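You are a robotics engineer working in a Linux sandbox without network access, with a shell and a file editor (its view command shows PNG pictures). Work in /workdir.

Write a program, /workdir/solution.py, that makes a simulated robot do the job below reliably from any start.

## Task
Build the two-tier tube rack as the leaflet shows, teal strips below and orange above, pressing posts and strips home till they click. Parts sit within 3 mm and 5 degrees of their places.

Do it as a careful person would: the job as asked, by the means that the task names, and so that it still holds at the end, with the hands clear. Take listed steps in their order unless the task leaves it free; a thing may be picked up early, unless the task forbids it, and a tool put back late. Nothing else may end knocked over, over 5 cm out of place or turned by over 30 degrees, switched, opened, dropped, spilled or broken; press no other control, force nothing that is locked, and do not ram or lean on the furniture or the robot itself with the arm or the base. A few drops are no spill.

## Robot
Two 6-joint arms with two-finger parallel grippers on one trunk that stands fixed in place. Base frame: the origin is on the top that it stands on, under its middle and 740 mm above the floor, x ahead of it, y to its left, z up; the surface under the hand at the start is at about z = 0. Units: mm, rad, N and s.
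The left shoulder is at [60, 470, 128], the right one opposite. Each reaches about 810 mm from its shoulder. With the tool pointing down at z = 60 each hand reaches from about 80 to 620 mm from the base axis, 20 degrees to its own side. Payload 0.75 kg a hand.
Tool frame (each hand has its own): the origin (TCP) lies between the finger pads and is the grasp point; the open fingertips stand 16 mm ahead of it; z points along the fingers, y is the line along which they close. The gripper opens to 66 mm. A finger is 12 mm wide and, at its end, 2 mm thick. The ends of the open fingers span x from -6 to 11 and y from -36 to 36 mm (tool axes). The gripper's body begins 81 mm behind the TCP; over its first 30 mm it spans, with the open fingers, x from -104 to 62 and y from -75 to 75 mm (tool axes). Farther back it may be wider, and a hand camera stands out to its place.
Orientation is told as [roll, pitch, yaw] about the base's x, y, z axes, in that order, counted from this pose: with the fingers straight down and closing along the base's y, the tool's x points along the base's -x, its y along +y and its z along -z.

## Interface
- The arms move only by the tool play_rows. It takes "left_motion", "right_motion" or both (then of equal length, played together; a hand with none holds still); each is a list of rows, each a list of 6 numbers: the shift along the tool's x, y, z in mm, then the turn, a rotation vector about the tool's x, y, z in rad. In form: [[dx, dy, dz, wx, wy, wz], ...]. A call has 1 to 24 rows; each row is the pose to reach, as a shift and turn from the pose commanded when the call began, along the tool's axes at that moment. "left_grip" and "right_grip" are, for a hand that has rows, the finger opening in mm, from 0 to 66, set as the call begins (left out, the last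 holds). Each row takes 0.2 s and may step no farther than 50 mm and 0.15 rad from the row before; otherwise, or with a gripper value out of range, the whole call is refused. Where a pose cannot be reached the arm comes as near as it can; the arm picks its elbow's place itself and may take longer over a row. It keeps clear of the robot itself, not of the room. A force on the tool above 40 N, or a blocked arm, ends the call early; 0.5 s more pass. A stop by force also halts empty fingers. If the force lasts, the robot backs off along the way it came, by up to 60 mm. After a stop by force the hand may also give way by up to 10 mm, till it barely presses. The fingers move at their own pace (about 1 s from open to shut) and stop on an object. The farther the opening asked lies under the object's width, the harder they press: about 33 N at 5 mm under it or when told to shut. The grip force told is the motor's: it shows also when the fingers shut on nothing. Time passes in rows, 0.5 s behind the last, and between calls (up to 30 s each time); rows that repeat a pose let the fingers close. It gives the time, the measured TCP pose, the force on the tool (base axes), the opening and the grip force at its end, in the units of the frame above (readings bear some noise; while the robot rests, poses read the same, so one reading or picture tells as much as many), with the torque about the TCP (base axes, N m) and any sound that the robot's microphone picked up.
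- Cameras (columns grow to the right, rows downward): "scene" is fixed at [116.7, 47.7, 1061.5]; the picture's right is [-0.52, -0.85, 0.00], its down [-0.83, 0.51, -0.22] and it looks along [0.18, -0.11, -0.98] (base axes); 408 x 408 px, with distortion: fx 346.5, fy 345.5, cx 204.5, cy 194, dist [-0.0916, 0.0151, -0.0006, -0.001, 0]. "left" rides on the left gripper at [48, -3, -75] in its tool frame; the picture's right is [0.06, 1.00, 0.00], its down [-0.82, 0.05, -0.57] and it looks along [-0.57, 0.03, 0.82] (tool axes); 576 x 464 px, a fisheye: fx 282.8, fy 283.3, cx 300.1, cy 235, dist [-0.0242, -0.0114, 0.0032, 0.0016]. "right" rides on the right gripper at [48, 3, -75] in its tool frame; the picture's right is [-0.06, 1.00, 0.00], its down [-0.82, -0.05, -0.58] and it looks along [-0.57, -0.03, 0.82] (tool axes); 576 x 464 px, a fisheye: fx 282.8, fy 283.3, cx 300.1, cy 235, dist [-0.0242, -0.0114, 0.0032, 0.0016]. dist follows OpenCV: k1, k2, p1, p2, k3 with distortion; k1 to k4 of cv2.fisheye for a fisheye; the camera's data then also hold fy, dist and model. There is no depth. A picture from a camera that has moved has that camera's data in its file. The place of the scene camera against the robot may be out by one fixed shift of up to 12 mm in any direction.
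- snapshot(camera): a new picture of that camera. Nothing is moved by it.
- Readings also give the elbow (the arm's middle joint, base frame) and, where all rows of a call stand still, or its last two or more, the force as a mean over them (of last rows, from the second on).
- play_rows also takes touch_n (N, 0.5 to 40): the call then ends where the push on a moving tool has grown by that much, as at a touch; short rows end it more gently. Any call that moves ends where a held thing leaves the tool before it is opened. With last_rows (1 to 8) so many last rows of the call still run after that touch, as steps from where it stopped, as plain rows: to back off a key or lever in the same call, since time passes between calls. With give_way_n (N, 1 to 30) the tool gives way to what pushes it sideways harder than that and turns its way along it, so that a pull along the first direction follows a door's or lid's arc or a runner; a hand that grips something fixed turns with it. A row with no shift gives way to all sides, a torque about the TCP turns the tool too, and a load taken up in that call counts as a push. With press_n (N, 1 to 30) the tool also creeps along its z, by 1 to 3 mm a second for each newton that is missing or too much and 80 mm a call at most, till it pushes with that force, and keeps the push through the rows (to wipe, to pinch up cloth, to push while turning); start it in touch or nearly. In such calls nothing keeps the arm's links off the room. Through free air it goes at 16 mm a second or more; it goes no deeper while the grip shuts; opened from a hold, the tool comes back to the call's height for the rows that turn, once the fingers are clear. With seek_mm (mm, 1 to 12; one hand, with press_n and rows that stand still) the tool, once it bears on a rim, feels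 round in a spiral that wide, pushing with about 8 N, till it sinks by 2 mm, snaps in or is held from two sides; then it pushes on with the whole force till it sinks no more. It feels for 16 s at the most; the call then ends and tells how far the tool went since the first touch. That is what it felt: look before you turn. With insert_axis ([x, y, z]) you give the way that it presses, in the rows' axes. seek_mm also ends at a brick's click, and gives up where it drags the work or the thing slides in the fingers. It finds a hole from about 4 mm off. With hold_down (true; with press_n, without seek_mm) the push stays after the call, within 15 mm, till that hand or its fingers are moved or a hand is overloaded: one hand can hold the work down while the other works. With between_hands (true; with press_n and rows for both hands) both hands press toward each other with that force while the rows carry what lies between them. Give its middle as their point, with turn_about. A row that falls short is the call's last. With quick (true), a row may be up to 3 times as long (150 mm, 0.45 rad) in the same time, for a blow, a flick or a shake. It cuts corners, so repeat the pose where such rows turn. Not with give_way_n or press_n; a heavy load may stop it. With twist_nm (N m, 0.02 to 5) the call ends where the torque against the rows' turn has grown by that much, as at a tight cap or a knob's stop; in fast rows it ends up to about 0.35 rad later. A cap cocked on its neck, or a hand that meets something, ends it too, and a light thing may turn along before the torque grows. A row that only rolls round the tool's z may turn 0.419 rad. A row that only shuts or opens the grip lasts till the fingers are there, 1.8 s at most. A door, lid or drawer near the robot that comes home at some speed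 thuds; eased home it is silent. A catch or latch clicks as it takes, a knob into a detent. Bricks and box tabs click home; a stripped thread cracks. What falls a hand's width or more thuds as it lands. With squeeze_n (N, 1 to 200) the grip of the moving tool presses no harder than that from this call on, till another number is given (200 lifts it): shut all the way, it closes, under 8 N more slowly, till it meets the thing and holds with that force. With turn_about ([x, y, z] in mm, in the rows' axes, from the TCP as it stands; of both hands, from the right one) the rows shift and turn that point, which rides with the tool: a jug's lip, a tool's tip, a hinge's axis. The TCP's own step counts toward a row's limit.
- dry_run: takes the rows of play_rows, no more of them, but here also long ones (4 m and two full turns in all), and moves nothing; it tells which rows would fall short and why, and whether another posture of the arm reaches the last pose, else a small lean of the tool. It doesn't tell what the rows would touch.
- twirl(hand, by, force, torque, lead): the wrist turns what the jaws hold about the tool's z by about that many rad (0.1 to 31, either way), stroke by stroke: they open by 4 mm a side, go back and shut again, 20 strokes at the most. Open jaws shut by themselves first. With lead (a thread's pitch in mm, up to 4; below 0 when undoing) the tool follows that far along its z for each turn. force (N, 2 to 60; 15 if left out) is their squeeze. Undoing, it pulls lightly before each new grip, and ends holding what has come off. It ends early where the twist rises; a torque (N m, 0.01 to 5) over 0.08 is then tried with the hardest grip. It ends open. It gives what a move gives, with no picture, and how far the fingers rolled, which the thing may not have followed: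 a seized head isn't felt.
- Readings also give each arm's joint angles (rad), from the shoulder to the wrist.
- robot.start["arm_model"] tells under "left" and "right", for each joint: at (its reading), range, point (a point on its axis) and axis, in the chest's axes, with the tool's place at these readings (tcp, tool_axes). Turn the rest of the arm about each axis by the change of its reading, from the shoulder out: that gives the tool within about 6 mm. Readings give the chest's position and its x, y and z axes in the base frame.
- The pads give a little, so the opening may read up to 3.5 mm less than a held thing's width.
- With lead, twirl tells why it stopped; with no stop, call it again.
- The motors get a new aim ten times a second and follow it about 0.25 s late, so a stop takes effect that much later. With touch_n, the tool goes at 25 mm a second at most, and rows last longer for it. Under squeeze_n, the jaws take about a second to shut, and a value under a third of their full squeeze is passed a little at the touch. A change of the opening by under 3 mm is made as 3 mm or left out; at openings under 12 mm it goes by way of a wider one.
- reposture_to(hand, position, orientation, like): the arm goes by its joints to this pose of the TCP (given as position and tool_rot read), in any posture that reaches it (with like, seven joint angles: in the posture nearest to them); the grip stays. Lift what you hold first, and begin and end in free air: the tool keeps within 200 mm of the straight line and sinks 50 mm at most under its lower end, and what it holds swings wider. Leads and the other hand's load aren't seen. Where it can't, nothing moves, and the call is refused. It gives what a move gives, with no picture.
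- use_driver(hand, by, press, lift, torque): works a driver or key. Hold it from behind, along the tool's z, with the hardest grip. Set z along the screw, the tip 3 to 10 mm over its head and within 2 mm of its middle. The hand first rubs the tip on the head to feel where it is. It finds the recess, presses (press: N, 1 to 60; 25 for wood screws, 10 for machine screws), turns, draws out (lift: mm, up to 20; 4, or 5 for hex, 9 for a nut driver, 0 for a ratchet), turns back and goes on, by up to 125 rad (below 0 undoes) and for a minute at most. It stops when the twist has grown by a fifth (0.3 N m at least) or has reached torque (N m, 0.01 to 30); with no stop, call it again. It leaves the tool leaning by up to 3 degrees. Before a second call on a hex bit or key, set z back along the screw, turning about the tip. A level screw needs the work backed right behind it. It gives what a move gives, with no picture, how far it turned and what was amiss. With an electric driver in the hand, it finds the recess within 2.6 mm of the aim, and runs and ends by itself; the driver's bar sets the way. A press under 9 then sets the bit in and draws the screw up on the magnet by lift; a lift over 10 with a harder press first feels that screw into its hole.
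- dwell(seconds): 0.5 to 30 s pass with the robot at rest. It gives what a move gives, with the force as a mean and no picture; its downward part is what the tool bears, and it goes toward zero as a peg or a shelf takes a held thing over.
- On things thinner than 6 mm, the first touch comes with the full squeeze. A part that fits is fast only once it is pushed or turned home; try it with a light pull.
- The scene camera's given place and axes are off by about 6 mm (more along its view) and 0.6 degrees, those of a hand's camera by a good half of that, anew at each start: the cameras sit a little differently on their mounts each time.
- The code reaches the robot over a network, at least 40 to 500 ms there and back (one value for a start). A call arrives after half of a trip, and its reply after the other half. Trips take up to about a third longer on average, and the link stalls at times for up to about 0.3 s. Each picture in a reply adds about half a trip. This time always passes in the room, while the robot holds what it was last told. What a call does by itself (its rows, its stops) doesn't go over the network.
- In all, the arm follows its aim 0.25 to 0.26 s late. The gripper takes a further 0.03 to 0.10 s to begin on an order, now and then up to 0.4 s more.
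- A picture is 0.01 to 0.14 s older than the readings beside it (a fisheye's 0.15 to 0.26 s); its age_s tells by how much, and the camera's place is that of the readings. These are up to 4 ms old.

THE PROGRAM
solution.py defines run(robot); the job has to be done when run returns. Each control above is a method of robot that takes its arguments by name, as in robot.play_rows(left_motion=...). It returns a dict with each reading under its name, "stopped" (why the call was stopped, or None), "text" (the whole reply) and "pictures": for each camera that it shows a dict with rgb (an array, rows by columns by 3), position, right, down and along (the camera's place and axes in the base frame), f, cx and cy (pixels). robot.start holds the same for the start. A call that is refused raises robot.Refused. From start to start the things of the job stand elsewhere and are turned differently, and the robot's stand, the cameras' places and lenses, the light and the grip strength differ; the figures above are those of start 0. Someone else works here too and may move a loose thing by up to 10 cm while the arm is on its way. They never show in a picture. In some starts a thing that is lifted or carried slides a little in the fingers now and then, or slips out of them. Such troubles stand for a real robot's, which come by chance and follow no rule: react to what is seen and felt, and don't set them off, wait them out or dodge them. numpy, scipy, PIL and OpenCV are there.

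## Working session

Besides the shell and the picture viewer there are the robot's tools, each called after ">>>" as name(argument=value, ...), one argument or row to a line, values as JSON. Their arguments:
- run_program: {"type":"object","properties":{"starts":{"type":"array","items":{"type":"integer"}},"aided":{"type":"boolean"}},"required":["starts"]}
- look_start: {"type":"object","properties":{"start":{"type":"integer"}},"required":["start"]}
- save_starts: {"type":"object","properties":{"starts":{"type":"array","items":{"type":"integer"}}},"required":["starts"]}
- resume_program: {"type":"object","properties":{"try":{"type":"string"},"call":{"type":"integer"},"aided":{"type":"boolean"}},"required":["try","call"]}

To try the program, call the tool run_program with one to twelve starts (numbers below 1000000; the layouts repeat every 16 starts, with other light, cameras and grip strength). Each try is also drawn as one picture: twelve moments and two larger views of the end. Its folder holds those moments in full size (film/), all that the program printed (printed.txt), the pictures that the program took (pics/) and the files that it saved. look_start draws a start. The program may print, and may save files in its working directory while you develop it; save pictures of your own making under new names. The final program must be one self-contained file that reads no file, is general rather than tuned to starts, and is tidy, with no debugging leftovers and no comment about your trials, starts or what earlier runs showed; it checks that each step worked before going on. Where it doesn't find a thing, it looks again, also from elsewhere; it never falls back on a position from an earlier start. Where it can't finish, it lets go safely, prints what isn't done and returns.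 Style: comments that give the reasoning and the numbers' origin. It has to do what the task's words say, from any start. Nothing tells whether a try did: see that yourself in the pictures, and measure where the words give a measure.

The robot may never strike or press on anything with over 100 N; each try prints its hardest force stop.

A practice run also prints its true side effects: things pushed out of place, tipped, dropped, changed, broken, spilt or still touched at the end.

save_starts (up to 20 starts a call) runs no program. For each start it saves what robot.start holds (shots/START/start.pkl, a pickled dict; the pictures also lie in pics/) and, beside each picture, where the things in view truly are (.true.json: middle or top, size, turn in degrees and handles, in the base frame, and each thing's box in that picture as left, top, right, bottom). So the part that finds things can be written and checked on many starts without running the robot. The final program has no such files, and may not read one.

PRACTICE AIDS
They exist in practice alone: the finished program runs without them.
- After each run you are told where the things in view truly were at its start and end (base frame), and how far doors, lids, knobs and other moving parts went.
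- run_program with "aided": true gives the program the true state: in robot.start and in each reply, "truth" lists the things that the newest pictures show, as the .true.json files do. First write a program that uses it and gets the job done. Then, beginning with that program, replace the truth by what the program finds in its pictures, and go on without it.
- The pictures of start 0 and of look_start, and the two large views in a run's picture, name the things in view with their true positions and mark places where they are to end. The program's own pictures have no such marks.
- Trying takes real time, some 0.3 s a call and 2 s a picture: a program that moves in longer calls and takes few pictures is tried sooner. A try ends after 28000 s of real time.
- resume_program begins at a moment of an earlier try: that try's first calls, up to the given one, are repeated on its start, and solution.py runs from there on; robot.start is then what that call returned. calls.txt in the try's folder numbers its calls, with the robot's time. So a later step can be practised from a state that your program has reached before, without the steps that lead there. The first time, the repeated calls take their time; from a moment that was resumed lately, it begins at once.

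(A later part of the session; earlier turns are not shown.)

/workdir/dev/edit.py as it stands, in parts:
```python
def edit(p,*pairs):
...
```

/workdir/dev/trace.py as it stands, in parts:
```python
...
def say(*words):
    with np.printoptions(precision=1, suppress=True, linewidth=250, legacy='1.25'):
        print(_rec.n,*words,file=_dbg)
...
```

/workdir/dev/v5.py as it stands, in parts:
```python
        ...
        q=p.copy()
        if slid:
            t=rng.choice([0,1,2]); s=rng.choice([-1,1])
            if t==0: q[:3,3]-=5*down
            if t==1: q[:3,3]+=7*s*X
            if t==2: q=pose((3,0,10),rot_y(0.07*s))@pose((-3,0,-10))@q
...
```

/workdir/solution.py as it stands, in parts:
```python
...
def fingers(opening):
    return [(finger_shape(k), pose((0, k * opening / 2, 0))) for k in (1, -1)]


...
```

View /workdir/runs/030_start126/film.png

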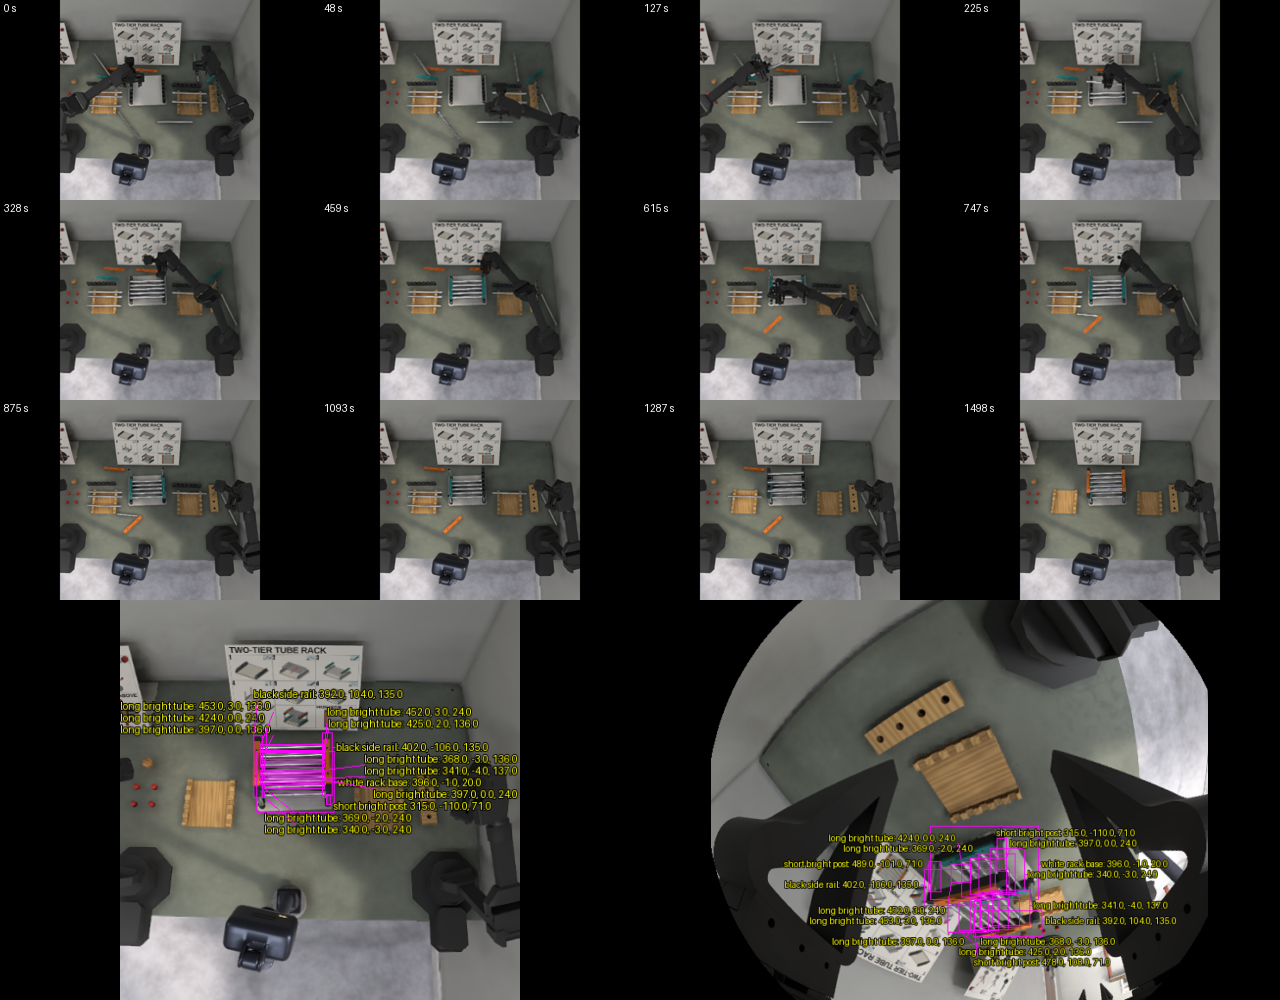

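```bash
cd /workdir && cat runs/030_start*/calls.txt | sed -E 's/^[0-9]+ [0-9.]+ s //' | sort | uniq -c | sort -rn | head; ls runs/030_start126/pics | wc -l; ls runs/030_start126/pics | tail -8; python3 - <<'E'
from PIL import Image, ImageDraw
import glob
ims=[]
for s in range(126,138):
    f=sorted(glob.glob(f'/workdir/runs/030_start{s}/film/11_*.png'))[0]
    im=Image.open(f).convert('RGB'); 
    if s==126: print(im.size)
    w,h=im.size
    im=im.crop((int(w*.22),int(h*.2),int(w*.72),int(h*.7))).resize((400,400),Image.LANCZOS)
    ImageDraw.Draw(im).text((4,4),str(s),fill=(255,255,0)); ims.append(im)
M=Image.new('RGB',(1600,1200))
for i,im in enumerate(ims): M.paste(im,(i%4*400,i//4*400))
M.save('/tmp/ends030.png')
E
```

```text
   7822 play_rows
   2596 snapshot
     24 reposture_to
536
990_left.json
990_left.png
991_right.json
991_right.png
993_left.json
993_left.png
995_left.json
995_left.png
(640, 400)
```

View /tmp/ends030.png

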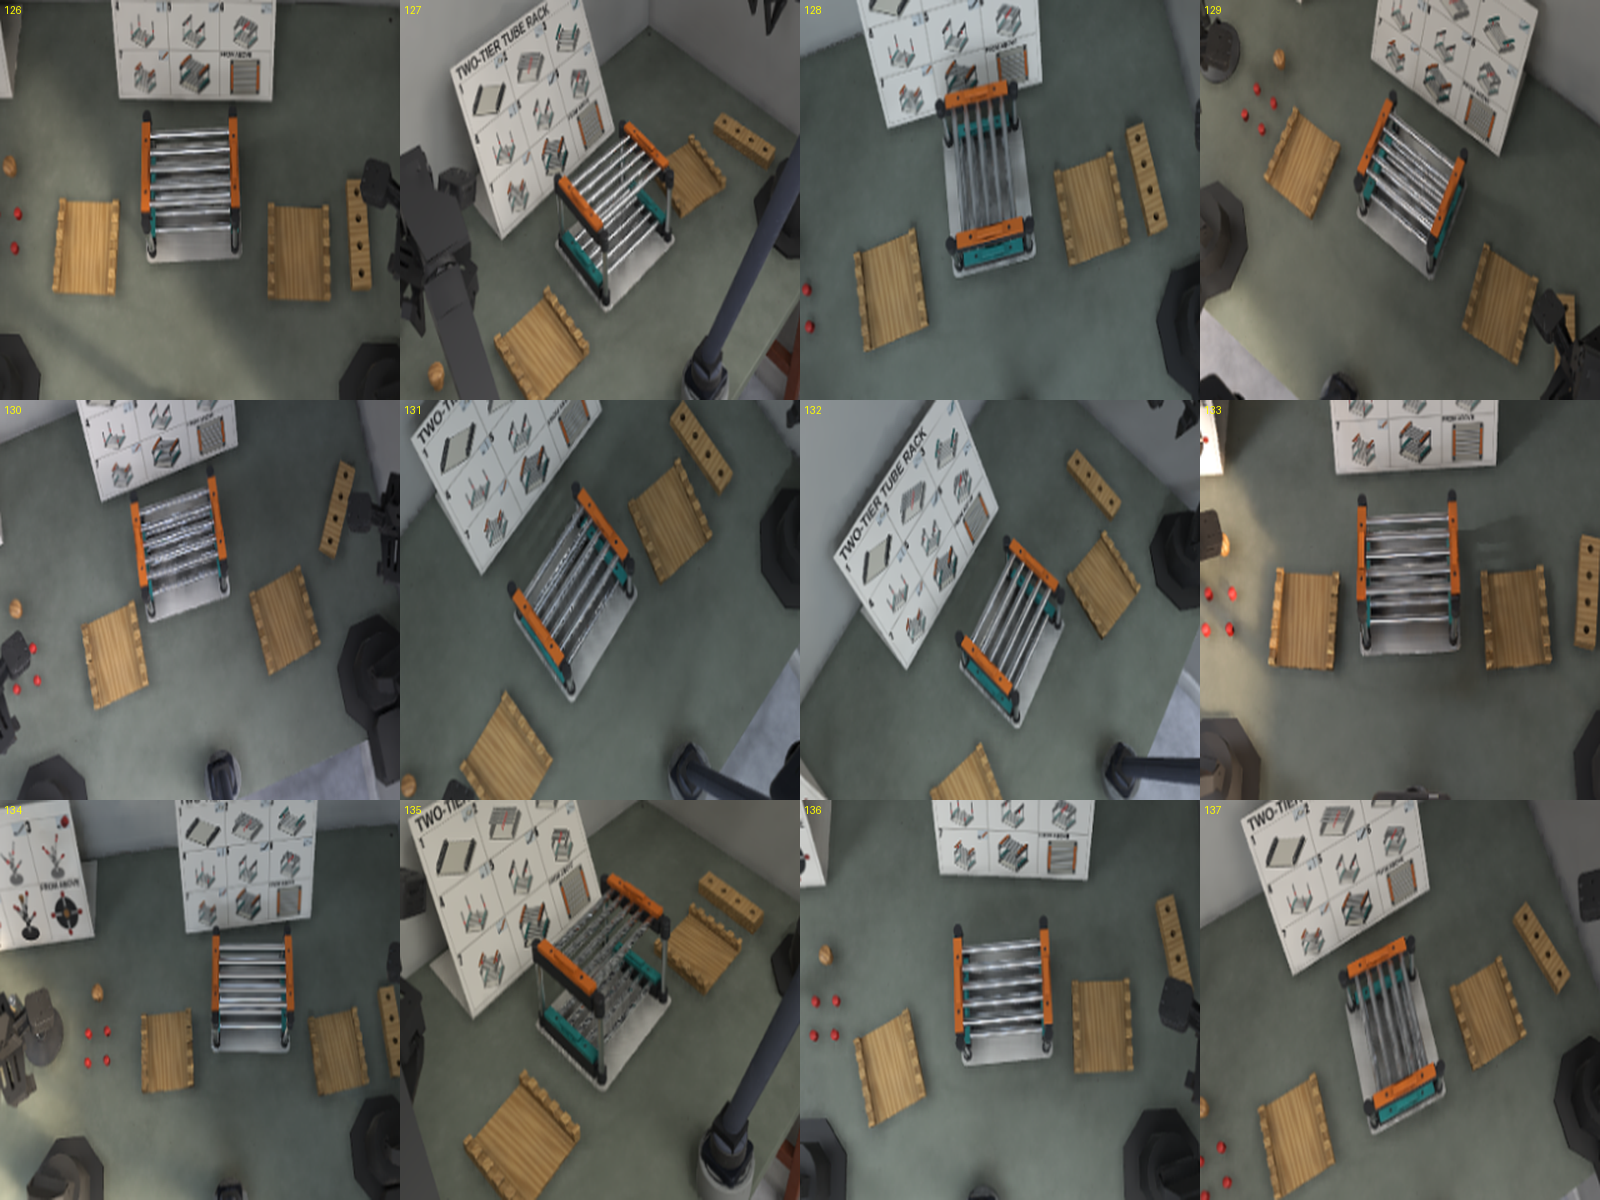

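```bash
cd /workdir; sed -n 2596,2705p solution.py; grep -n "Setback(" solution.py | cut -c1-170; grep -n "SLID" -B14 -A8 src/*.py | cut -c1-170 | head -70
```

```text
        for part in astray:
            self.built.remove(part)
            part.place, part.perched = self.calibration.rack @ part.place, True
            if part is newest:
                self.lost = part
            else:
                self.loose.append(part)
        if astray:
            raise Setback("a tube is not in its pockets")

    def deliver(self, plan):
        """Brings the held part into its seat, and checks that it is there."""
        arm, kind = plan.arm, plan.thing.kind
        target = inverse(self.calibration.rack) @ plan.target
        for attempt in range(2):
            if self.lay_tube(arm, target, attempt) if kind == "tube" else self.push_on(arm, target):
                break
            self.lift(arm, 25)
        else:
            if "strip" in kind:     # a tube that sticks out would be in its way
                self.put_aside(arm)
                self.inspect_tubes(arm, [part for part in self.built if part.kind == "tube"][-5:])
            raise Setback(f"a {kind} does not go in")
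        self.release(arm)
        if kind == "rail":
            self.inspect_rail(arm, plan.seat)
        self.built.append(Thing(kind, plan.seat))
        self.built[-1].source = plan.source
        if kind == "tube":
            self.inspect_tubes(arm, self.built[-1:], self.built[-1])

    # ------------------------------------------------------------ step by step

    def recover(self):
        """Gets the hands free."""
        for arm in sorted(self.arms, key=lambda arm: arm is not self.busy):
            if arm.load and arm.opening < 5:
                self.lost, arm.load = arm.load, None
                self.lost.place = arm.true_pose() @ self.lost.place
            if arm is self.busy:
                self.lift(arm)
            if arm.load:
                self.call_up(arm)
                self.put_aside(arm)

    def open_step(self):
        """The first step of the leaflet that is not done: its number, the kind of part, and the empty seats."""
        for number, (kind, seats) in enumerate(STEPS):
            empty = [seat for seat in seats if not any(np.allclose(part.place, seat) for part in self.built)]
            if empty:
                return number, kind, empty

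    def carry_out(self, plan):
        if plan.thing.fallen and plan.thing.kind not in RODS:
            return self.turn_up(plan)
        plan = self.take(plan)
        self.lift(plan.arm)
        if plan.seat is None:
            self.set_down(plan.arm, plan.target)
        else:
            self.deliver(plan)

    def build(self):
        """Moves part after part. A step may take two moves for each seat, as with relays, and 16 more for setbacks;
        but an arm that keeps running into things is not sent there again."""
        moves, bumps, trouble = [0] * len(STEPS), 0, None
        while step := self.open_step():
            number, kind, seats = step
            moves[number] += 1
            if moves[number] > 2 * len(STEPS[number][1]) + 16 or bumps > 4:
                raise Failed(f"a {kind} could not be put in ({trouble})")
            try:
                if trouble:
                    self.recover()
                    trouble = None
                self.watch()
                if perched := [thing for thing in self.loose if thing.perched]:
                    self.take_down(perched[0])
                else:
                    self.search(kind, len(seats))
                    self.carry_out(self.choose(kind, seats))
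            except (Setback, self.robot.Refused) as setback:
                trouble, bumps = setback, bumps + ("force on the tool" in str(setback))

    def withdraw(self):
        """Leaves the hands empty and clear of everything."""
        for _ in range(3):
            try:
                if any(arm.load for arm in self.arms):
                    self.recover()
                if self.busy:
                    self.travel(self.busy, self.resting(self.busy), grip=66)
                return
            except (Setback, self.robot.Refused) as setback:
                print(f"Held up while withdrawing: {setback}.")

    def missing(self):
        counts = {kind: COUNT[kind] - sum(part.kind == kind for part in self.built) for kind in COUNT}
        return ", ".join(f"{count} x {kind}" for kind, count in counts.items() if count)


def run(robot):
    job = Job(robot)
    try:
        job.survey()
        job.build()
        print("The rack is built.")
    except Exception as reason:     # whatever has ended the job, the hands still have to let go
        print(f"Not done: {reason}. Not built in: {job.missing()}.")
    job.withdraw()
757:class Setback(Exception):
853:                raise Setback(self.reply["stopped"])
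855:                raise Setback("the part has slipped out of the fingers")
2167:        raise Setback(reason)
2228:                raise Setback("a post lies on something")
2255:            raise Setback(f"there is no room to turn a {thing.kind} upright")
2331:            raise Setback(f"the hand has no room to take a {kind}")
2342:            raise Setback("a rail lies the other way round")
2445:                raise Setback("the seat is out of reach with the part held like this")
2462:        raise Setback("the rack does not show from close by")
2530:        raise Setback("a post does not click")
2577:        raise Setback("a rail is not in its seat")
2604:            raise Setback("a tube is not in its pockets")
2618:            raise Setback(f"a {kind} does not go in")
src/h_job.py-340-
src/h_job.py-341-    # ------------------------------------------------------------ placing
src/h_job.py-342-
src/h_job.py-343-    def sight_load(self, arm, shot):
src/h_job.py-344-        """Fits the held part. It may have slid, mostly downward, and turned between the pads; so a wide search
src/h_job.py-345-        is made as well, and counts if it explains clearly more edges."""
src/h_job.py-346-        load, down = arm.load, -arm.true_pose()[2, :3] * [1, 0, 1]
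src/h_job.py-347-        creep = hold_doubt(load.place, [0.2 * X, 0.2 * Z], [0.003 * Y])
src/h_job.py-348-        slide = hold_doubt(load.place, [5 * down, 4 * X, 2 * Z], [0.06 * Y])
src/h_job.py-349-        near, wide = [self.fit_alone(shot, Body(load.pieces, inverse(arm.mount) @ load.place, cov, carried=True))
src/h_job.py-350-                      for cov in (load.cov + creep, load.cov + slide)]
src/h_job.py-351-        slid = wide.support > 0.5 and wide.evidence > 1.1 * near.evidence + 3.5
src/h_job.py-352-        # More or less of a part shows with its lean, so the share of edges found counts too; a tube has too few.
src/h_job.py-353-        slid |= load.kind != "tube" and wide.support > near.support + 0.16 and wide.evidence > 0.9 * near.evidence
src/h_job.py:354:        say("    load", "SLID" * int(slid), *[(b.seen, round(b.support, 2), round(b.evidence), step_to(load.place, arm.mount @ b.place) * [1, 1, 1, 57, 5
src/h_job.py-355-        body = wide if slid else near
src/h_job.py-356-        load.place, load.cov = arm.mount @ body.place, body.cov
src/h_job.py-357-
src/h_job.py-358-    def sight_both(self, arm):
src/h_job.py-359-        """A close picture of the held part over its seat; False if the rack does not show where it should."""
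src/h_job.py-360-        shot = arm.snapshot()
src/h_job.py-361-        there = self.sight_rack(shot, least=14)     # the hand hides most of the rack, but the rest is near
src/h_job.py-362-        self.sight_load(arm, shot)
```

```bash
cd /workdir && grep -n "except (Setback, self.robot.Refused) as setback" -A4 src/h_job.py | cut -c1-160; sed -n 838,862p solution.py
```

```text
621:            except (Setback, self.robot.Refused) as setback:
622-                say("SETBACK", setback)
623-                trouble, bumps = setback, bumps + ("force on the tool" in str(setback))
624-        self.checkpoint(len(STEPS))   #dev
625-
--
635:            except (Setback, self.robot.Refused) as setback:
636-                print(f"Held up while withdrawing: {setback}.")
637-
638-    def missing(self):
639-        counts = {kind: COUNT[kind] - sum(part.kind == kind for part in self.built) for kind in COUNT}
        """Plays commanded joint angles as rows, split where a row would be too long. False if they fell short."""
        way, last = [], self.command
        for q in np.clip(commands, COMMAND_LOW, COMMAND_HIGH):
            way += list(self.in_rows(last, q, 46, 0.14))
            last = q
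        if grip is not None:
            options[self.side + "_grip"] = float(grip)
        for first in range(0, len(way), 24):
            chunk, start, before = way[first:first + 24], tool_at(self.shoulder, self.command), self.q
            options[self.side + "_motion"] = [step_to(start, tool_at(self.shoulder, q)).tolist() for q in chunk]
            self.note(self.robot.play_rows(**options))
            self.calibration.travelled(self.side, np.abs(self.q - before) @ [400, 500, 400, 150, 200, 150])
            self.command = chunk[-1]
            if self.reply["stopped"]:
                self.command = self.q.copy()
                raise Setback(self.reply["stopped"])
            if self.load and self.opening < 5:
                raise Setback("the part has slipped out of the fingers")
            if "out of reach" in self.reply["text"]:
                self.take_command()
                return False
        return True

    def follow(self, targets, grip=None, hold=0, free=True, **options):
        """Leads the readings through the targets. A joint that hardly has to move is left to its friction."""
```

```bash
cd /workdir && python3 - <<'E'
exec(open('/workdir/dev/edit.py').read())
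edit('h_job.py',('                say("SETBACK", setback)\n','                say("SETBACK", setback)\n                print(f"Setback in step {number + 1}: {setback}.")\n'))
edit('h_job.py',('        body = wide if slid else near\n','        if slid:\n            print(f"A {load.kind} has shifted in the fingers.")\n        body = wide if slid else near\n'))
E
python3 dev/build.py --final && diff final_v12.py solution.py; timeout 500 python3 dev/same.py 029_start125 2>&1 | tail -12; md5sum solution.py; cp solution.py final_v13.py; rm -rf src_v13; cp -r src src_v13
```

```text
2419a2420,2421
>         if slid:
>             print(f"A {load.kind} has shifted in the fingers.")
2677a2680
>                 print(f"Setback in step {number + 1}: {setback}.")
A tube has shifted in the fingers.
A tube has shifted in the fingers.
A tube has shifted in the fingers.
Setback in step 5: a tube does not go in.
The rack is built.
029_start125 956 of 956
a7ca261adfd912fcb98544cefb4a94e3  solution.py
```

>>> run_program(
  starts=[138,139,140,141,142,143,144,145,146,147,148,149],
)

```text
start 138: the program ran to its end; ended at 1236 s after 856 calls; force stops 0; side effects: none; picture: runs/031_start138/film.png
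truly, at the start (base frame, mm): white rack base middle [277.0, 22.0, 20.0], turned -1.0 degrees; long bright tube middle [206.0, 300.0, 22.0], turned -93.0 degrees; long bright tube middle [237.0, 299.0, 22.0], turned -93.0 degrees; long bright tube middle [268.0, 297.0, 22.0], turned -93.0 degrees; long bright tube middle [469.0, 249.0, 6.0], turned 87.0 degrees; long bright tube middle [330.0, 294.0, 22.0], turned -93.0 degrees; long bright tube middle [293.0, -272.0, 22.0], turned -100.0 degrees; long bright tube middle [212.0, -207.0, 6.0], turned 33.0 degrees; long bright tube middle [354.0, -283.0, 22.0], turned -100.0 degrees; long bright tube middle [574.0, -393.0, 12.0], turned 86.0 degrees; long bright tube middle [474.0, -410.0, 6.0], turned 90.0 degrees; black side rail middle [382.0, 306.0, 17.0], turned -3.0 degrees; black side rail middle [477.0, -3.0, 17.0], turned 153.0 degrees; short bright post middle [197.0, -466.0, 71.0], turned 86.0 degrees; short bright post middle [243.0, -469.0, 71.0], turned 86.0 degrees; short bright post middle [289.0, -471.0, 71.0], turned 86.0 degrees
truly, at the end (base frame, mm): white rack base middle [277.0, 22.0, 20.0], turned -1.0 degrees; long bright tube middle [278.0, 22.0, 136.0], turned -1.0 degrees; long bright tube middle [276.0, -6.0, 136.0], turned -1.0 degrees; long bright tube middle [279.0, 50.0, 136.0], turned -1.0 degrees; long bright tube middle [279.0, 77.0, 24.0], turned -1.0 degrees; long bright tube middle [279.0, 78.0, 136.0], turned -1.0 degrees; long bright tube middle [278.0, 22.0, 24.0], turned -1.0 degrees; long bright tube middle [278.0, 50.0, 24.0], turned 179.0 degrees; long bright tube middle [277.0, -34.0, 136.0], turned 179.0 degrees; long bright tube middle [277.0, -34.0, 24.0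], turned -1.0 degrees; long bright tube middle [278.0, -6.0, 24.0], turned -1.0 degrees; black side rail middle [382.0, 20.0, 135.0], turned 179.0 degrees; black side rail middle [172.0, 24.0, 135.0], turned -1.0 degrees; short bright post middle [381.0, -67.0, 71.0], turned -98.0 degrees; short bright post middle [171.0, -63.0, 71.0], turned 70.0 degrees; short bright post middle [174.0, 111.0, 71.0], turned 25.0 degrees
Setback in step 2: a teal strip is no longer where it was.
The rack is built.

start 139: the program ran to its end; ended at 1340 s after 830 calls; force stops 0; side effects: none; picture: runs/031_start139/film.png
truly, at the start (base frame, mm): white rack base middle [351.0, -10.0, 20.0], turned -92.0 degrees; long bright tube middle [384.0, 269.0, 22.0], turned -97.0 degrees; long bright tube middle [293.0, 295.0, 22.0], turned -97.0 degrees; long bright tube middle [323.0, 291.0, 22.0], turned -97.0 degrees; long bright tube middle [354.0, 287.0, 22.0], turned -97.0 degrees; long bright tube middle [552.0, 156.0, 6.0], turned -88.0 degrees; long bright tube middle [259.0, -267.0, 22.0], turned -92.0 degrees; long bright tube middle [290.0, -269.0, 22.0], turned -92.0 degrees; long bright tube middle [321.0, -270.0, 22.0], turned -92.0 degrees; long bright tube middle [203.0, -305.0, 6.0], turned -95.0 degrees; long bright tube middle [534.0, -152.0, 13.0], turned 100.0 degrees; black side rail middle [107.0, 206.0, 17.0], turned 158.0 degrees; black side rail middle [430.0, -260.0, 17.0], turned 0.0 degrees; short bright post middle [364.0, -453.0, 71.0], turned 66.0 degrees; short bright post middle [406.0, -472.0, 71.0], turned 66.0 degrees; short bright post middle [448.0, -491.0, 71.0], turned 66.0 degrees
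truly, at the end (base frame, mm): white rack base middle [351.0, -11.0, 20.0], turned -92.0 degrees; long bright tube middle [295.0, -8.0, 24.0], turned 88.0 degrees; long bright tube middle [351.0, -11.0, 24.0], turned 88.0 degrees; long bright tube middle [295.0, -9.0, 136.0], turned 88.0 degrees; long bright tube middle [323.0, -10.0, 136.0], turned -93.0 degrees; long bright tube middle [379.0, -12.0, 24.0], turned -92.0 degrees; long bright tube middle [407.0, -12.0, 136.0], turned -92.0 degrees; long bright tube middle [351.0, -10.0, 136.0], turned -92.0 degrees; long bright tube middle [323.0, -9.0, 24.0], turned -92.0 degrees; long bright tube middle [379.0, -11.0, 136.0], turned 88.0 degrees; long bright tube middle [407.0, -13.0, 24.0], turned 88.0 degrees; black side rail middle [355.0, 94.0, 135.0], turned -92.0 degrees; black side rail middle [347.0, -116.0, 135.0], turned 88.0 degrees; short bright post middle [442.0, 90.0, 71.0], turned 121.0 degrees; short bright post middle [433.0, -119.0, 71.0], turned 0.0 degrees; short bright post middle [259.0, -112.0, 71.0], turned -57.0 degrees
A post has shifted in the fingers.
The rack is built.

start 140: the program ran to its end; ended at 1154 s after 852 calls; force stops 0; side effects: none; picture: runs/031_start140/film.png
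truly, at the start (base frame, mm): white rack base middle [399.0, -14.0, 20.0], turned 93.0 degrees; long bright tube middle [248.0, 271.0, 22.0], turned -91.0 degrees; long bright tube middle [279.0, 270.0, 22.0], turned -91.0 degrees; long bright tube middle [219.0, 27.0, 6.0], turned 97.0 degrees; long bright tube middle [181.0, 309.0, 6.0], turned 88.0 degrees; long bright tube middle [372.0, 268.0, 22.0], turned -91.0 degrees; long bright tube middle [342.0, -493.0, 6.0], turned 175.0 degrees; long bright tube middle [271.0, -273.0, 22.0], turned -91.0 degrees; long bright tube middle [302.0, -274.0, 22.0], turned -91.0 degrees; long bright tube middle [151.0, -215.0, 6.0], turned -70.0 degrees; long bright tube middle [450.0, -251.0, 19.0], turned 27.0 degrees; black side rail middle [431.0, 291.0, 17.0], turned -8.0 degrees; black side rail middle [518.0, -369.0, 17.0], turned -93.0 degrees; short bright post middle [276.0, -435.0, 71.0], turned 90.0 degrees; short bright post middle [322.0, -435.0, 71.0], turned 90.0 degrees; short bright post middle [368.0, -435.0, 71.0], turned 90.0 degrees
truly, at the end (base frame, mm): white rack base middle [399.0, -15.0, 20.0], turned 93.0 degrees; long bright tube middle [428.0, -13.0, 136.0], turned 93.0 degrees; long bright tube middle [372.0, -17.0, 136.0], turned 93.0 degrees; long bright tube middle [455.0, -14.0, 24.0], turned -87.0 degrees; long bright tube middle [371.0, -17.0, 24.0], turned -87.0 degrees; long bright tube middle [456.0, -13.0, 136.0], turned 93.0 degrees; long bright tube middle [344.0, -17.0, 136.0], turned 93.0 degrees; long bright tube middle [400.0, -14.0, 136.0], turned -87.0 degrees; long bright tube middle [400.0, -14.0, 24.0], turned 93.0 degrees; long bright tube middle [428.0, -14.0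, 24.0], turned 93.0 degrees; long bright tube middle [343.0, -18.0, 24.0], turned -87.0 degrees; black side rail middle [395.0, 90.0, 135.0], turned -87.0 degrees; black side rail middle [405.0, -120.0, 135.0], turned 93.0 degrees; short bright post middle [481.0, 94.0, 71.0], turned -170.0 degrees; short bright post middle [308.0, 86.0, 71.0], turned 81.0 degrees; short bright post middle [317.0, -124.0, 71.0], turned -25.0 degrees
A tube has shifted in the fingers.
A tube has shifted in the fingers.
A orange strip has shifted in the fingers.
The rack is built.

start 141: the program ran to its end; ended at 1161 s after 817 calls; force stops 0; side effects: none; picture: runs/031_start141/film.png
truly, at the start (base frame, mm): white rack base middle [410.0, -35.0, 20.0], turned -179.0 degrees; long bright tube middle [98.0, 221.0, 10.0], turned -29.0 degrees; long bright tube middle [531.0, 344.0, 11.0], turned -59.0 degrees; long bright tube middle [242.0, 227.0, 22.0], turned -87.0 degrees; long bright tube middle [273.0, 228.0, 22.0], turned -87.0 degrees; long bright tube middle [304.0, 229.0, 22.0], turned -87.0 degrees; long bright tube middle [164.0, -301.0, 10.0], turned -169.0 degrees; long bright tube middle [198.0, -114.0, 6.0], turned -99.0 degrees; long bright tube middle [587.0, -399.0, 14.0], turned -176.0 degrees; long bright tube middle [348.0, -276.0, 22.0], turned -89.0 degrees; long bright tube middle [215.0, -456.0, 6.0], turned 91.0 degrees; black side rail middle [409.0, 220.0, 17.0], turned -8.0 degrees; black side rail middle [430.0, -260.0, 17.0], turned 0.0 degrees; short bright post middle [289.0, -448.0, 71.0], turned 62.0 degrees; short bright post middle [329.0, -470.0, 71.0], turned 62.0 degrees; short bright post middle [370.0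, -492.0, 71.0], turned 62.0 degrees
truly, at the end (base frame, mm): white rack base middle [410.0, -35.0, 20.0], turned -179.0 degrees; long bright tube middle [409.0, 22.0, 24.0], turned 1.0 degrees; long bright tube middle [411.0, -35.0, 24.0], turned 1.0 degrees; long bright tube middle [411.0, -7.0, 136.0], turned -179.0 degrees; long bright tube middle [410.0, 21.0, 136.0], turned 1.0 degrees; long bright tube middle [410.0, -35.0, 136.0], turned 1.0 degrees; long bright tube middle [411.0, -62.0, 24.0], turned 1.0 degrees; long bright tube middle [411.0, -90.0, 24.0], turned 1.0 degrees; long bright tube middle [410.0, -6.0, 24.0], turned -179.0 degrees; long bright tube middle [410.0, -91.0, 136.0], turned 1.0 degrees; long bright tube middle [412.0, -63.0, 136.0], turned 1.0 degrees; black side rail middle [515.0, -33.0, 135.0], turned -179.0 degrees; black side rail middle [305.0, -37.0, 135.0], turned 1.0 degrees; short bright post middle [513.0, 54.0, 71.0], turned -174.0 degrees; short bright post middle [516.0, -120.0, 71.0], turned 137.0 degrees; short bright post middle [303.0, 51.0, 71.0], turned 153.0 degrees
A tube has shifted in the fingers.
The rack is built.

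start 142: the program ran to its end; ended at 1031 s after 758 calls; force stops 0; side effects: none; picture: runs/031_start142/film.png
truly, at the start (base frame, mm): white rack base middle [396.0, -1.0, 20.0], turned -87.0 degrees; long bright tube middle [579.0, 317.0, 13.0], turned -143.0 degrees; long bright tube middle [279.0, 270.0, 22.0], turned -90.0 degrees; long bright tube middle [161.0, 107.0, 6.0], turned 40.0 degrees; long bright tube middle [341.0, 270.0, 22.0], turned -90.0 degrees; long bright tube middle [372.0, 270.0, 22.0], turned -90.0 degrees; long bright tube middle [185.0, -179.0, 6.0], turned -89.0 degrees; long bright tube middle [270.0, -526.0, 6.0], turned 21.0 degrees; long bright tube middle [310.0, -273.0, 22.0], turned -91.0 degrees; long bright tube middle [569.0, -327.0, 6.0], turned 6.0 degrees; long bright tube middle [372.0, -274.0, 22.0], turned -91.0 degrees; black side rail middle [435.0, 305.0, 17.0], turned 1.0 degrees; black side rail middle [429.0, -259.0, 17.0], turned -2.0 degrees; short bright post middle [271.0, -429.0, 71.0], turned 91.0 degrees; short bright post middle [317.0, -428.0, 71.0], turned 91.0 degrees; short bright post middle [363.0, -427.0, 71.0], turned 91.0 degrees
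truly, at the end (base frame, mm): white rack base middle [396.0, -2.0, 20.0], turned -87.0 degrees; long bright tube middle [369.0, -3.0, 24.0], turned -87.0 degrees; long bright tube middle [340.0, -4.0, 136.0], turned -87.0 degrees; long bright tube middle [341.0, -6.0, 24.0], turned 93.0 degrees; long bright tube middle [368.0, -2.0, 136.0], turned -87.0 degrees; long bright tube middle [397.0, -2.0, 136.0], turned 93.0 degrees; long bright tube middle [424.0, -1.0, 136.0], turned 93.0 degrees; long bright tube middle [453.0, 2.0, 136.0], turned -87.0 degrees; long bright tube middle [396.0, -2.0, 24.0], turned -87.0 degrees; long bright tube middle [453.0, 2.0, 24.0], turned 93.0 degrees; long bright tube middle [425.0, 1.0, 24.0], turned -87.0 degrees; black side rail middle [391.0, 103.0, 135.0], turned -87.0 degrees; black side rail middle [402.0, -106.0, 135.0], turned 93.0 degrees; short bright post middle [477.0, 108.0, 71.0], turned -164.0 degrees; short bright post middle [304.0, 98.0, 71.0], turned 156.0 degrees; short bright post middle [489.0, -102.0, 71.0], turned 126.0 degrees
A tube has shifted in the fingers.
The rack is built.

start 143: the program ran to its end; ended at 1147 s after 771 calls; force stops 0; side effects: none; picture: runs/031_start143/film.png
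truly, at the start (base frame, mm): white rack base middle [363.0, -91.0, 20.0], turned -94.0 degrees; long bright tube middle [265.0, 191.0, 22.0], turned -94.0 degrees; long bright tube middle [296.0, 189.0, 22.0], turned -94.0 degrees; long bright tube middle [563.0, 90.0, 6.0], turned 94.0 degrees; long bright tube middle [192.0, 126.0, 6.0], turned -98.0 degrees; long bright tube middle [389.0, 183.0, 22.0], turned -94.0 degrees; long bright tube middle [228.0, -622.0, 6.0], turned -167.0 degrees; long bright tube middle [163.0, -221.0, 6.0], turned -57.0 degrees; long bright tube middle [336.0, -349.0, 22.0], turned -104.0 degrees; long bright tube middle [535.0, -169.0, 6.0], turned 88.0 degrees; long bright tube middle [619.0, -482.0, 18.0], turned -139.0 degrees; black side rail middle [487.0, 251.0, 17.0], turned 178.0 degrees; black side rail middle [467.0, -345.0, 17.0], turned -3.0 degrees; short bright post middle [208.0, -549.0, 71.0], turned 95.0 degrees; short bright post middle [254.0, -545.0, 71.0], turned 95.0 degrees; short bright post middle [300.0, -541.0, 71.0], turned 95.0 degrees
truly, at the end (base frame, mm): white rack base middle [363.0, -91.0, 20.0], turned -94.0 degrees; long bright tube middle [419.0, -94.0, 136.0], turned -95.0 degrees; long bright tube middle [364.0, -91.0, 136.0], turned 86.0 degrees; long bright tube middle [335.0, -88.0, 136.0], turned 86.0 degrees; long bright tube middle [392.0, -92.0, 24.0], turned -94.0 degrees; long bright tube middle [308.0, -86.0, 136.0], turned -94.0 degrees; long bright tube middle [392.0, -92.0, 136.0], turned 86.0 degrees; long bright tube middle [419.0, -96.0, 24.0], turned -94.0 degrees; long bright tube middle [363.0, -91.0, 24.0], turned -94.0 degrees; long bright tube middle [336.0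, -88.0, 24.0], turned -94.0 degrees; long bright tube middle [307.0, -86.0, 24.0], turned 86.0 degrees; black side rail middle [372.0, 14.0, 135.0], turned -94.0 degrees; black side rail middle [355.0, -195.0, 135.0], turned 86.0 degrees; short bright post middle [285.0, 21.0, 71.0], turned -166.0 degrees; short bright post middle [442.0, -202.0, 71.0], turned 179.0 degrees; short bright post middle [269.0, -189.0, 71.0], turned 163.0 degrees
The rack is built.

start 144: the program ran to its end; ended at 1133 s after 875 calls; force stops 0; side effects: none; picture: runs/031_start144/film.png
truly, at the start (base frame, mm): white rack base middle [405.0, -16.0, 20.0], turned 175.0 degrees; long bright tube middle [161.0, 139.0, 6.0], turned -90.0 degrees; long bright tube middle [580.0, 317.0, 20.0], turned 147.0 degrees; long bright tube middle [313.0, 252.0, 22.0], turned -89.0 degrees; long bright tube middle [344.0, 252.0, 22.0], turned -89.0 degrees; long bright tube middle [375.0, 253.0, 22.0], turned -89.0 degrees; long bright tube middle [254.0, -261.0, 22.0], turned -92.0 degrees; long bright tube middle [285.0, -262.0, 22.0], turned -92.0 degrees; long bright tube middle [316.0, -263.0, 22.0], turned -92.0 degrees; long bright tube middle [585.0, -353.0, 6.0], turned -84.0 degrees; long bright tube middle [151.0, -215.0, 6.0], turned -97.0 degrees; black side rail middle [431.0, 222.0, 17.0], turned 3.0 degrees; black side rail middle [430.0, -260.0, 17.0], turned 0.0 degrees; short bright post middle [256.0, -415.0, 71.0], turned 91.0 degrees; short bright post middle [302.0, -415.0, 71.0], turned 91.0 degrees; short bright post middle [347.0, -414.0, 71.0], turned 91.0 degrees
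truly, at the end (base frame, mm): white rack base middle [406.0, -16.0, 20.0], turned 176.0 degrees; long bright tube middle [409.0, 12.0, 24.0], turned -4.0 degrees; long bright tube middle [410.0, 40.0, 24.0], turned 176.0 degrees; long bright tube middle [410.0, 39.0, 136.0], turned -4.0 degrees; long bright tube middle [406.0, -16.0, 136.0], turned -4.0 degrees; long bright tube middle [408.0, 12.0, 136.0], turned 176.0 degrees; long bright tube middle [405.0, -16.0, 24.0], turned -4.0 degrees; long bright tube middle [403.0, -72.0, 136.0], turned 176.0 degrees; long bright tube middle [403.0, -44.0, 136.0], turned 176.0 degrees; long bright tube middle [404.0, -44.0, 24.0], turned -4.0 degrees; long bright tube middle [402.0, -72.0, 24.0], turned 176.0 degrees; black side rail middle [301.0, -9.0, 135.0], turned -4.0 degrees; black side rail middle [511.0, -24.0, 135.0], turned 176.0 degrees; short bright post middle [294.0, -95.0, 71.0], turned 42.0 degrees; short bright post middle [307.0, 78.0, 71.0], turned -4.0 degrees; short bright post middle [504.0, -111.0, 71.0], turned 60.0 degrees
A tube has shifted in the fingers.
A tube has shifted in the fingers.
The rack is built.

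start 145: the program ran to its end; ended at 1284 s after 880 calls; force stops 0; side effects: none; picture: runs/031_start145/film.png
truly, at the start (base frame, mm): white rack base middle [401.0, 17.0, 20.0], turned -92.0 degrees; long bright tube middle [247.0, 319.0, 22.0], turned -90.0 degrees; long bright tube middle [278.0, 319.0, 22.0], turned -90.0 degrees; long bright tube middle [149.0, 206.0, 6.0], turned 113.0 degrees; long bright tube middle [340.0, 319.0, 22.0], turned -90.0 degrees; long bright tube middle [371.0, 319.0, 22.0], turned -90.0 degrees; long bright tube middle [157.0, -16.0, 6.0], turned -40.0 degrees; long bright tube middle [185.0, -384.0, 6.0], turned -84.0 degrees; long bright tube middle [259.0, -240.0, 6.0], turned 94.0 degrees; long bright tube middle [380.0, -278.0, 22.0], turned -85.0 degrees; long bright tube middle [411.0, -275.0, 22.0], turned -85.0 degrees; black side rail middle [430.0, 286.0, 17.0], turned 3.0 degrees; black side rail middle [610.0, -270.0, 17.0], turned -89.0 degrees; short bright post middle [299.0, -493.0, 71.0], turned 115.0 degrees; short bright post middle [340.0, -474.0, 71.0], turned 115.0 degrees; short bright post middle [382.0, -454.0, 71.0], turned 115.0 degrees
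truly, at the end (base frame, mm): white rack base middle [400.0, 16.0, 20.0], turned -92.0 degrees; long bright tube middle [400.0, 15.0, 24.0], turned 88.0 degrees; long bright tube middle [373.0, 18.0, 136.0], turned -92.0 degrees; long bright tube middle [429.0, 14.0, 24.0], turned 88.0 degrees; long bright tube middle [428.0, 14.0, 136.0], turned -92.0 degrees; long bright tube middle [401.0, 15.0, 136.0], turned 88.0 degrees; long bright tube middle [345.0, 17.0, 24.0], turned -92.0 degrees; long bright tube middle [457.0, 14.0, 24.0], turned 88.0 degrees; long bright tube middle [373.0, 16.0, 24.0], turned -92.0 degrees; long bright tube middle [345.0, 17.0, 136.0], turned -92.0 degrees; long bright tube middle [457.0, 13.0, 136.0], turned -92.0 degrees; black side rail middle [404.0, 121.0, 135.0], turned -92.0 degrees; black side rail middle [398.0, -89.0, 135.0], turned 88.0 degrees; short bright post middle [310.0, -86.0, 71.0], turned -6.0 degrees; short bright post middle [484.0, -92.0, 71.0], turned 103.0 degrees; short bright post middle [491.0, 118.0, 71.0], turned -130.0 degrees
A tube has shifted in the fingers.
Setback in step 2: stopped in row 4 (left hand): the held thing left the tool; the commanded pose is now the measured one.
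A post has shifted in the fingers.
Setback in step 4: a rail is no longer where it was.
The rack is built.

start 146: the program ran to its end; ended at 1529 s after 825 calls; force stops 0; side effects: none; picture: runs/031_start146/film.png
truly, at the start (base frame, mm): white rack base middle [420.0, 5.0, 20.0], turned -93.0 degrees; long bright tube middle [229.0, 233.0, 22.0], turned -88.0 degrees; long bright tube middle [166.0, 128.0, 6.0], turned 93.0 degrees; long bright tube middle [318.0, 327.0, 21.0], turned -85.0 degrees; long bright tube middle [257.0, 306.0, 22.0], turned 92.0 degrees; long bright tube middle [513.0, 319.0, 6.0], turned 92.0 degrees; long bright tube middle [61.0, -233.0, 10.0], turned 164.0 degrees; long bright tube middle [193.0, -249.0, 22.0], turned -85.0 degrees; long bright tube middle [217.0, -7.0, 6.0], turned -90.0 degrees; long bright tube middle [255.0, -243.0, 22.0], turned -85.0 degrees; long bright tube middle [531.0, -268.0, 19.0], turned -93.0 degrees; black side rail middle [421.0, 264.0, 17.0], turned 6.0 degrees; black side rail middle [413.0, -251.0, 17.0], turned 10.0 degrees; short bright post middle [327.0, -415.0, 71.0], turned 52.0 degrees; short bright post middle [364.0, -443.0, 71.0], turned 52.0 degrees; short bright post middle [400.0, -472.0, 71.0], turned 52.0 degrees
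truly, at the end (base frame, mm): white rack base middle [420.0, 5.0, 20.0], turned -93.0 degrees; long bright tube middle [393.0, 7.0, 136.0], turned -93.0 degrees; long bright tube middle [477.0, 4.0, 24.0], turned 87.0 degrees; long bright tube middle [448.0, 5.0, 24.0], turned -93.0 degrees; long bright tube middle [476.0, 3.0, 136.0], turned 87.0 degrees; long bright tube middle [365.0, 7.0, 136.0], turned 87.0 degrees; long bright tube middle [365.0, 8.0, 24.0], turned -93.0 degrees; long bright tube middle [448.0, 3.0, 136.0], turned 87.0 degrees; long bright tube middle [421.0, 4.0, 24.0], turned -93.0 degrees; long bright tube middle [421.0, 6.0, 136.0], turned 87.0 degrees; long bright tube middle [392.0, 6.0, 24.0], turned -93.0 degrees; black side rail middle [426.0, 110.0, 135.0], turned -93.0 degrees; black side rail middle [415.0, -100.0, 135.0], turned 87.0 degrees; short bright post middle [512.0, 106.0, 71.0], turned -160.0 degrees; short bright post middle [338.0, 114.0, 71.0], turned -135.0 degrees; short bright post middle [328.0, -96.0, 71.0], turned 110.0 degrees
A post has shifted in the fingers.
Setback in step 4: a rail is no longer where it was.
The rack is built.

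start 147: the program ran to its end; ended at 1343 s after 911 calls; force stops 0; side effects: none; picture: runs/031_start147/film.png
truly, at the start (base frame, mm): white rack base middle [386.0, 9.0, 20.0], turned -87.0 degrees; long bright tube middle [252.0, 294.0, 22.0], turned -85.0 degrees; long bright tube middle [543.0, 161.0, 11.0], turned 101.0 degrees; long bright tube middle [314.0, 299.0, 22.0], turned -85.0 degrees; long bright tube middle [181.0, 180.0, 6.0], turned -77.0 degrees; long bright tube middle [375.0, 305.0, 22.0], turned -85.0 degrees; long bright tube middle [263.0, -244.0, 22.0], turned -102.0 degrees; long bright tube middle [293.0, -251.0, 22.0], turned -102.0 degrees; long bright tube middle [324.0, -257.0, 22.0], turned -102.0 degrees; long bright tube middle [486.0, -378.0, 6.0], turned -93.0 degrees; long bright tube middle [287.0, -499.0, 6.0], turned 169.0 degrees; black side rail middle [444.0, 280.0, 17.0], turned 0.0 degrees; black side rail middle [167.0, -238.0, 17.0], turned -17.0 degrees; short bright post middle [289.0, -408.0, 71.0], turned 90.0 degrees; short bright post middle [335.0, -407.0, 71.0], turned 90.0 degrees; short bright post middle [381.0, -407.0, 71.0], turned 90.0 degrees
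truly, at the end (base frame, mm): white rack base middle [386.0, 9.0, 20.0], turned -87.0 degrees; long bright tube middle [330.0, 7.0, 24.0], turned -87.0 degrees; long bright tube middle [415.0, 10.0, 24.0], turned 93.0 degrees; long bright tube middle [443.0, 12.0, 136.0], turned -87.0 degrees; long bright tube middle [387.0, 8.0, 24.0], turned -87.0 degrees; long bright tube middle [442.0, 11.0, 24.0], turned -87.0 degrees; long bright tube middle [359.0, 9.0, 136.0], turned -87.0 degrees; long bright tube middle [387.0, 10.0, 136.0], turned -87.0 degrees; long bright tube middle [415.0, 11.0, 136.0], turned -87.0 degrees; long bright tube middle [358.0, 9.0, 24.0], turned 93.0 degrees; long bright tube middle [331.0, 7.0, 136.0], turned -87.0 degrees; black side rail middle [381.0, 114.0, 135.0], turned -87.0 degrees; black side rail middle [392.0, -95.0, 135.0], turned 93.0 degrees; short bright post middle [305.0, -100.0, 71.0], turned 138.0 degrees; short bright post middle [479.0, -91.0, 71.0], turned 33.0 degrees; short bright post middle [294.0, 110.0, 71.0], turned 46.0 degrees
Setback in step 4: a rail is no longer where it was.
The rack is built.

start 148: the program ran to its end; ended at 1128 s after 855 calls; force stops 0; side effects: none; picture: runs/031_start148/film.png
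truly, at the start (base frame, mm): white rack base middle [373.0, -14.0, 20.0], turned -87.0 degrees; long bright tube middle [127.0, 247.0, 6.0], turned 42.0 degrees; long bright tube middle [256.0, 292.0, 22.0], turned -110.0 degrees; long bright tube middle [286.0, 281.0, 22.0], turned -110.0 degrees; long bright tube middle [315.0, 270.0, 22.0], turned -110.0 degrees; long bright tube middle [526.0, 343.0, 14.0], turned 67.0 degrees; long bright tube middle [81.0, -200.0, 9.0], turned -43.0 degrees; long bright tube middle [166.0, -14.0, 6.0], turned 135.0 degrees; long bright tube middle [325.0, -519.0, 6.0], turned 7.0 degrees; long bright tube middle [262.0, -276.0, 22.0], turned -103.0 degrees; long bright tube middle [478.0, -289.0, 14.0], turned -180.0 degrees; black side rail middle [426.0, 308.0, 17.0], turned 2.0 degrees; black side rail middle [550.0, -464.0, 17.0], turned -146.0 degrees; short bright post middle [306.0, -426.0, 71.0], turned 85.0 degrees; short bright post middle [352.0, -430.0, 71.0], turned 85.0 degrees; short bright post middle [398.0, -434.0, 71.0], turned 85.0 degrees
truly, at the end (base frame, mm): white rack base middle [373.0, -14.0, 20.0], turned -87.0 degrees; long bright tube middle [317.0, -16.0, 24.0], turned 93.0 degrees; long bright tube middle [346.0, -15.0, 136.0], turned -87.0 degrees; long bright tube middle [430.0, -10.0, 136.0], turned 93.0 degrees; long bright tube middle [318.0, -17.0, 136.0], turned -87.0 degrees; long bright tube middle [374.0, -15.0, 24.0], turned 93.0 degrees; long bright tube middle [401.0, -12.0, 24.0], turned 93.0 degrees; long bright tube middle [346.0, -14.0, 24.0], turned 93.0 degrees; long bright tube middle [402.0, -13.0, 136.0], turned -87.0 degrees; long bright tube middle [374.0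, -14.0, 136.0], turned 93.0 degrees; long bright tube middle [429.0, -11.0, 24.0], turned 93.0 degrees; black side rail middle [368.0, 91.0, 135.0], turned -87.0 degrees; black side rail middle [379.0, -118.0, 135.0], turned 93.0 degrees; short bright post middle [466.0, -114.0, 71.0], turned 136.0 degrees; short bright post middle [281.0, 87.0, 71.0], turned 0.0 degrees; short bright post middle [292.0, -123.0, 71.0], turned 140.0 degrees
The rack is built.

start 149: the program ran to its end; ended at 1153 s after 754 calls; force stops 0; side effects: none; picture: runs/031_start149/film.png
truly, at the start (base frame, mm): white rack base middle [366.0, 17.0, 20.0], turned -89.0 degrees; long bright tube middle [211.0, 281.0, 6.0], turned 93.0 degrees; long bright tube middle [288.0, 276.0, 22.0], turned -94.0 degrees; long bright tube middle [319.0, 274.0, 22.0], turned -94.0 degrees; long bright tube middle [173.0, 287.0, 6.0], turned -94.0 degrees; long bright tube middle [523.0, 333.0, 18.0], turned 93.0 degrees; long bright tube middle [491.0, -295.0, 6.0], turned 85.0 degrees; long bright tube middle [284.0, -245.0, 22.0], turned -87.0 degrees; long bright tube middle [152.0, -101.0, 6.0], turned -116.0 degrees; long bright tube middle [221.0, -360.0, 6.0], turned -94.0 degrees; long bright tube middle [377.0, -240.0, 22.0], turned -87.0 degrees; black side rail middle [439.0, 262.0, 17.0], turned -3.0 degrees; black side rail middle [436.0, -263.0, 17.0], turned -2.0 degrees; short bright post middle [287.0, -413.0, 71.0], turned 79.0 degrees; short bright post middle [332.0, -422.0, 71.0], turned 79.0 degrees; short bright post middle [377.0, -431.0, 71.0], turned 79.0 degrees
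truly, at the end (base frame, mm): white rack base middle [366.0, 17.0, 20.0], turned -89.0 degrees; long bright tube middle [394.0, 17.0, 24.0], turned -89.0 degrees; long bright tube middle [395.0, 17.0, 136.0], turned -89.0 degrees; long bright tube middle [367.0, 16.0, 136.0], turned 91.0 degrees; long bright tube middle [310.0, 15.0, 24.0], turned 91.0 degrees; long bright tube middle [366.0, 18.0, 24.0], turned 91.0 degrees; long bright tube middle [338.0, 15.0, 24.0], turned -89.0 degrees; long bright tube middle [311.0, 17.0, 136.0], turned 91.0 degrees; long bright tube middle [421.0, 17.0, 24.0], turned -89.0 degrees; long bright tube middle [422.0, 19.0, 137.0], turned 91.0 degrees; long bright tube middle [338.0, 16.0, 136.0], turned -89.0 degrees; black side rail middle [364.0, 122.0, 135.0], turned -89.0 degrees; black side rail middle [368.0, -88.0, 135.0], turned 91.0 degrees; short bright post middle [451.0, 123.0, 71.0], turned -173.0 degrees; short bright post middle [277.0, 120.0, 71.0], turned 65.0 degrees; short bright post middle [281.0, -90.0, 71.0], turned -41.0 degrees
The rack is built.
```

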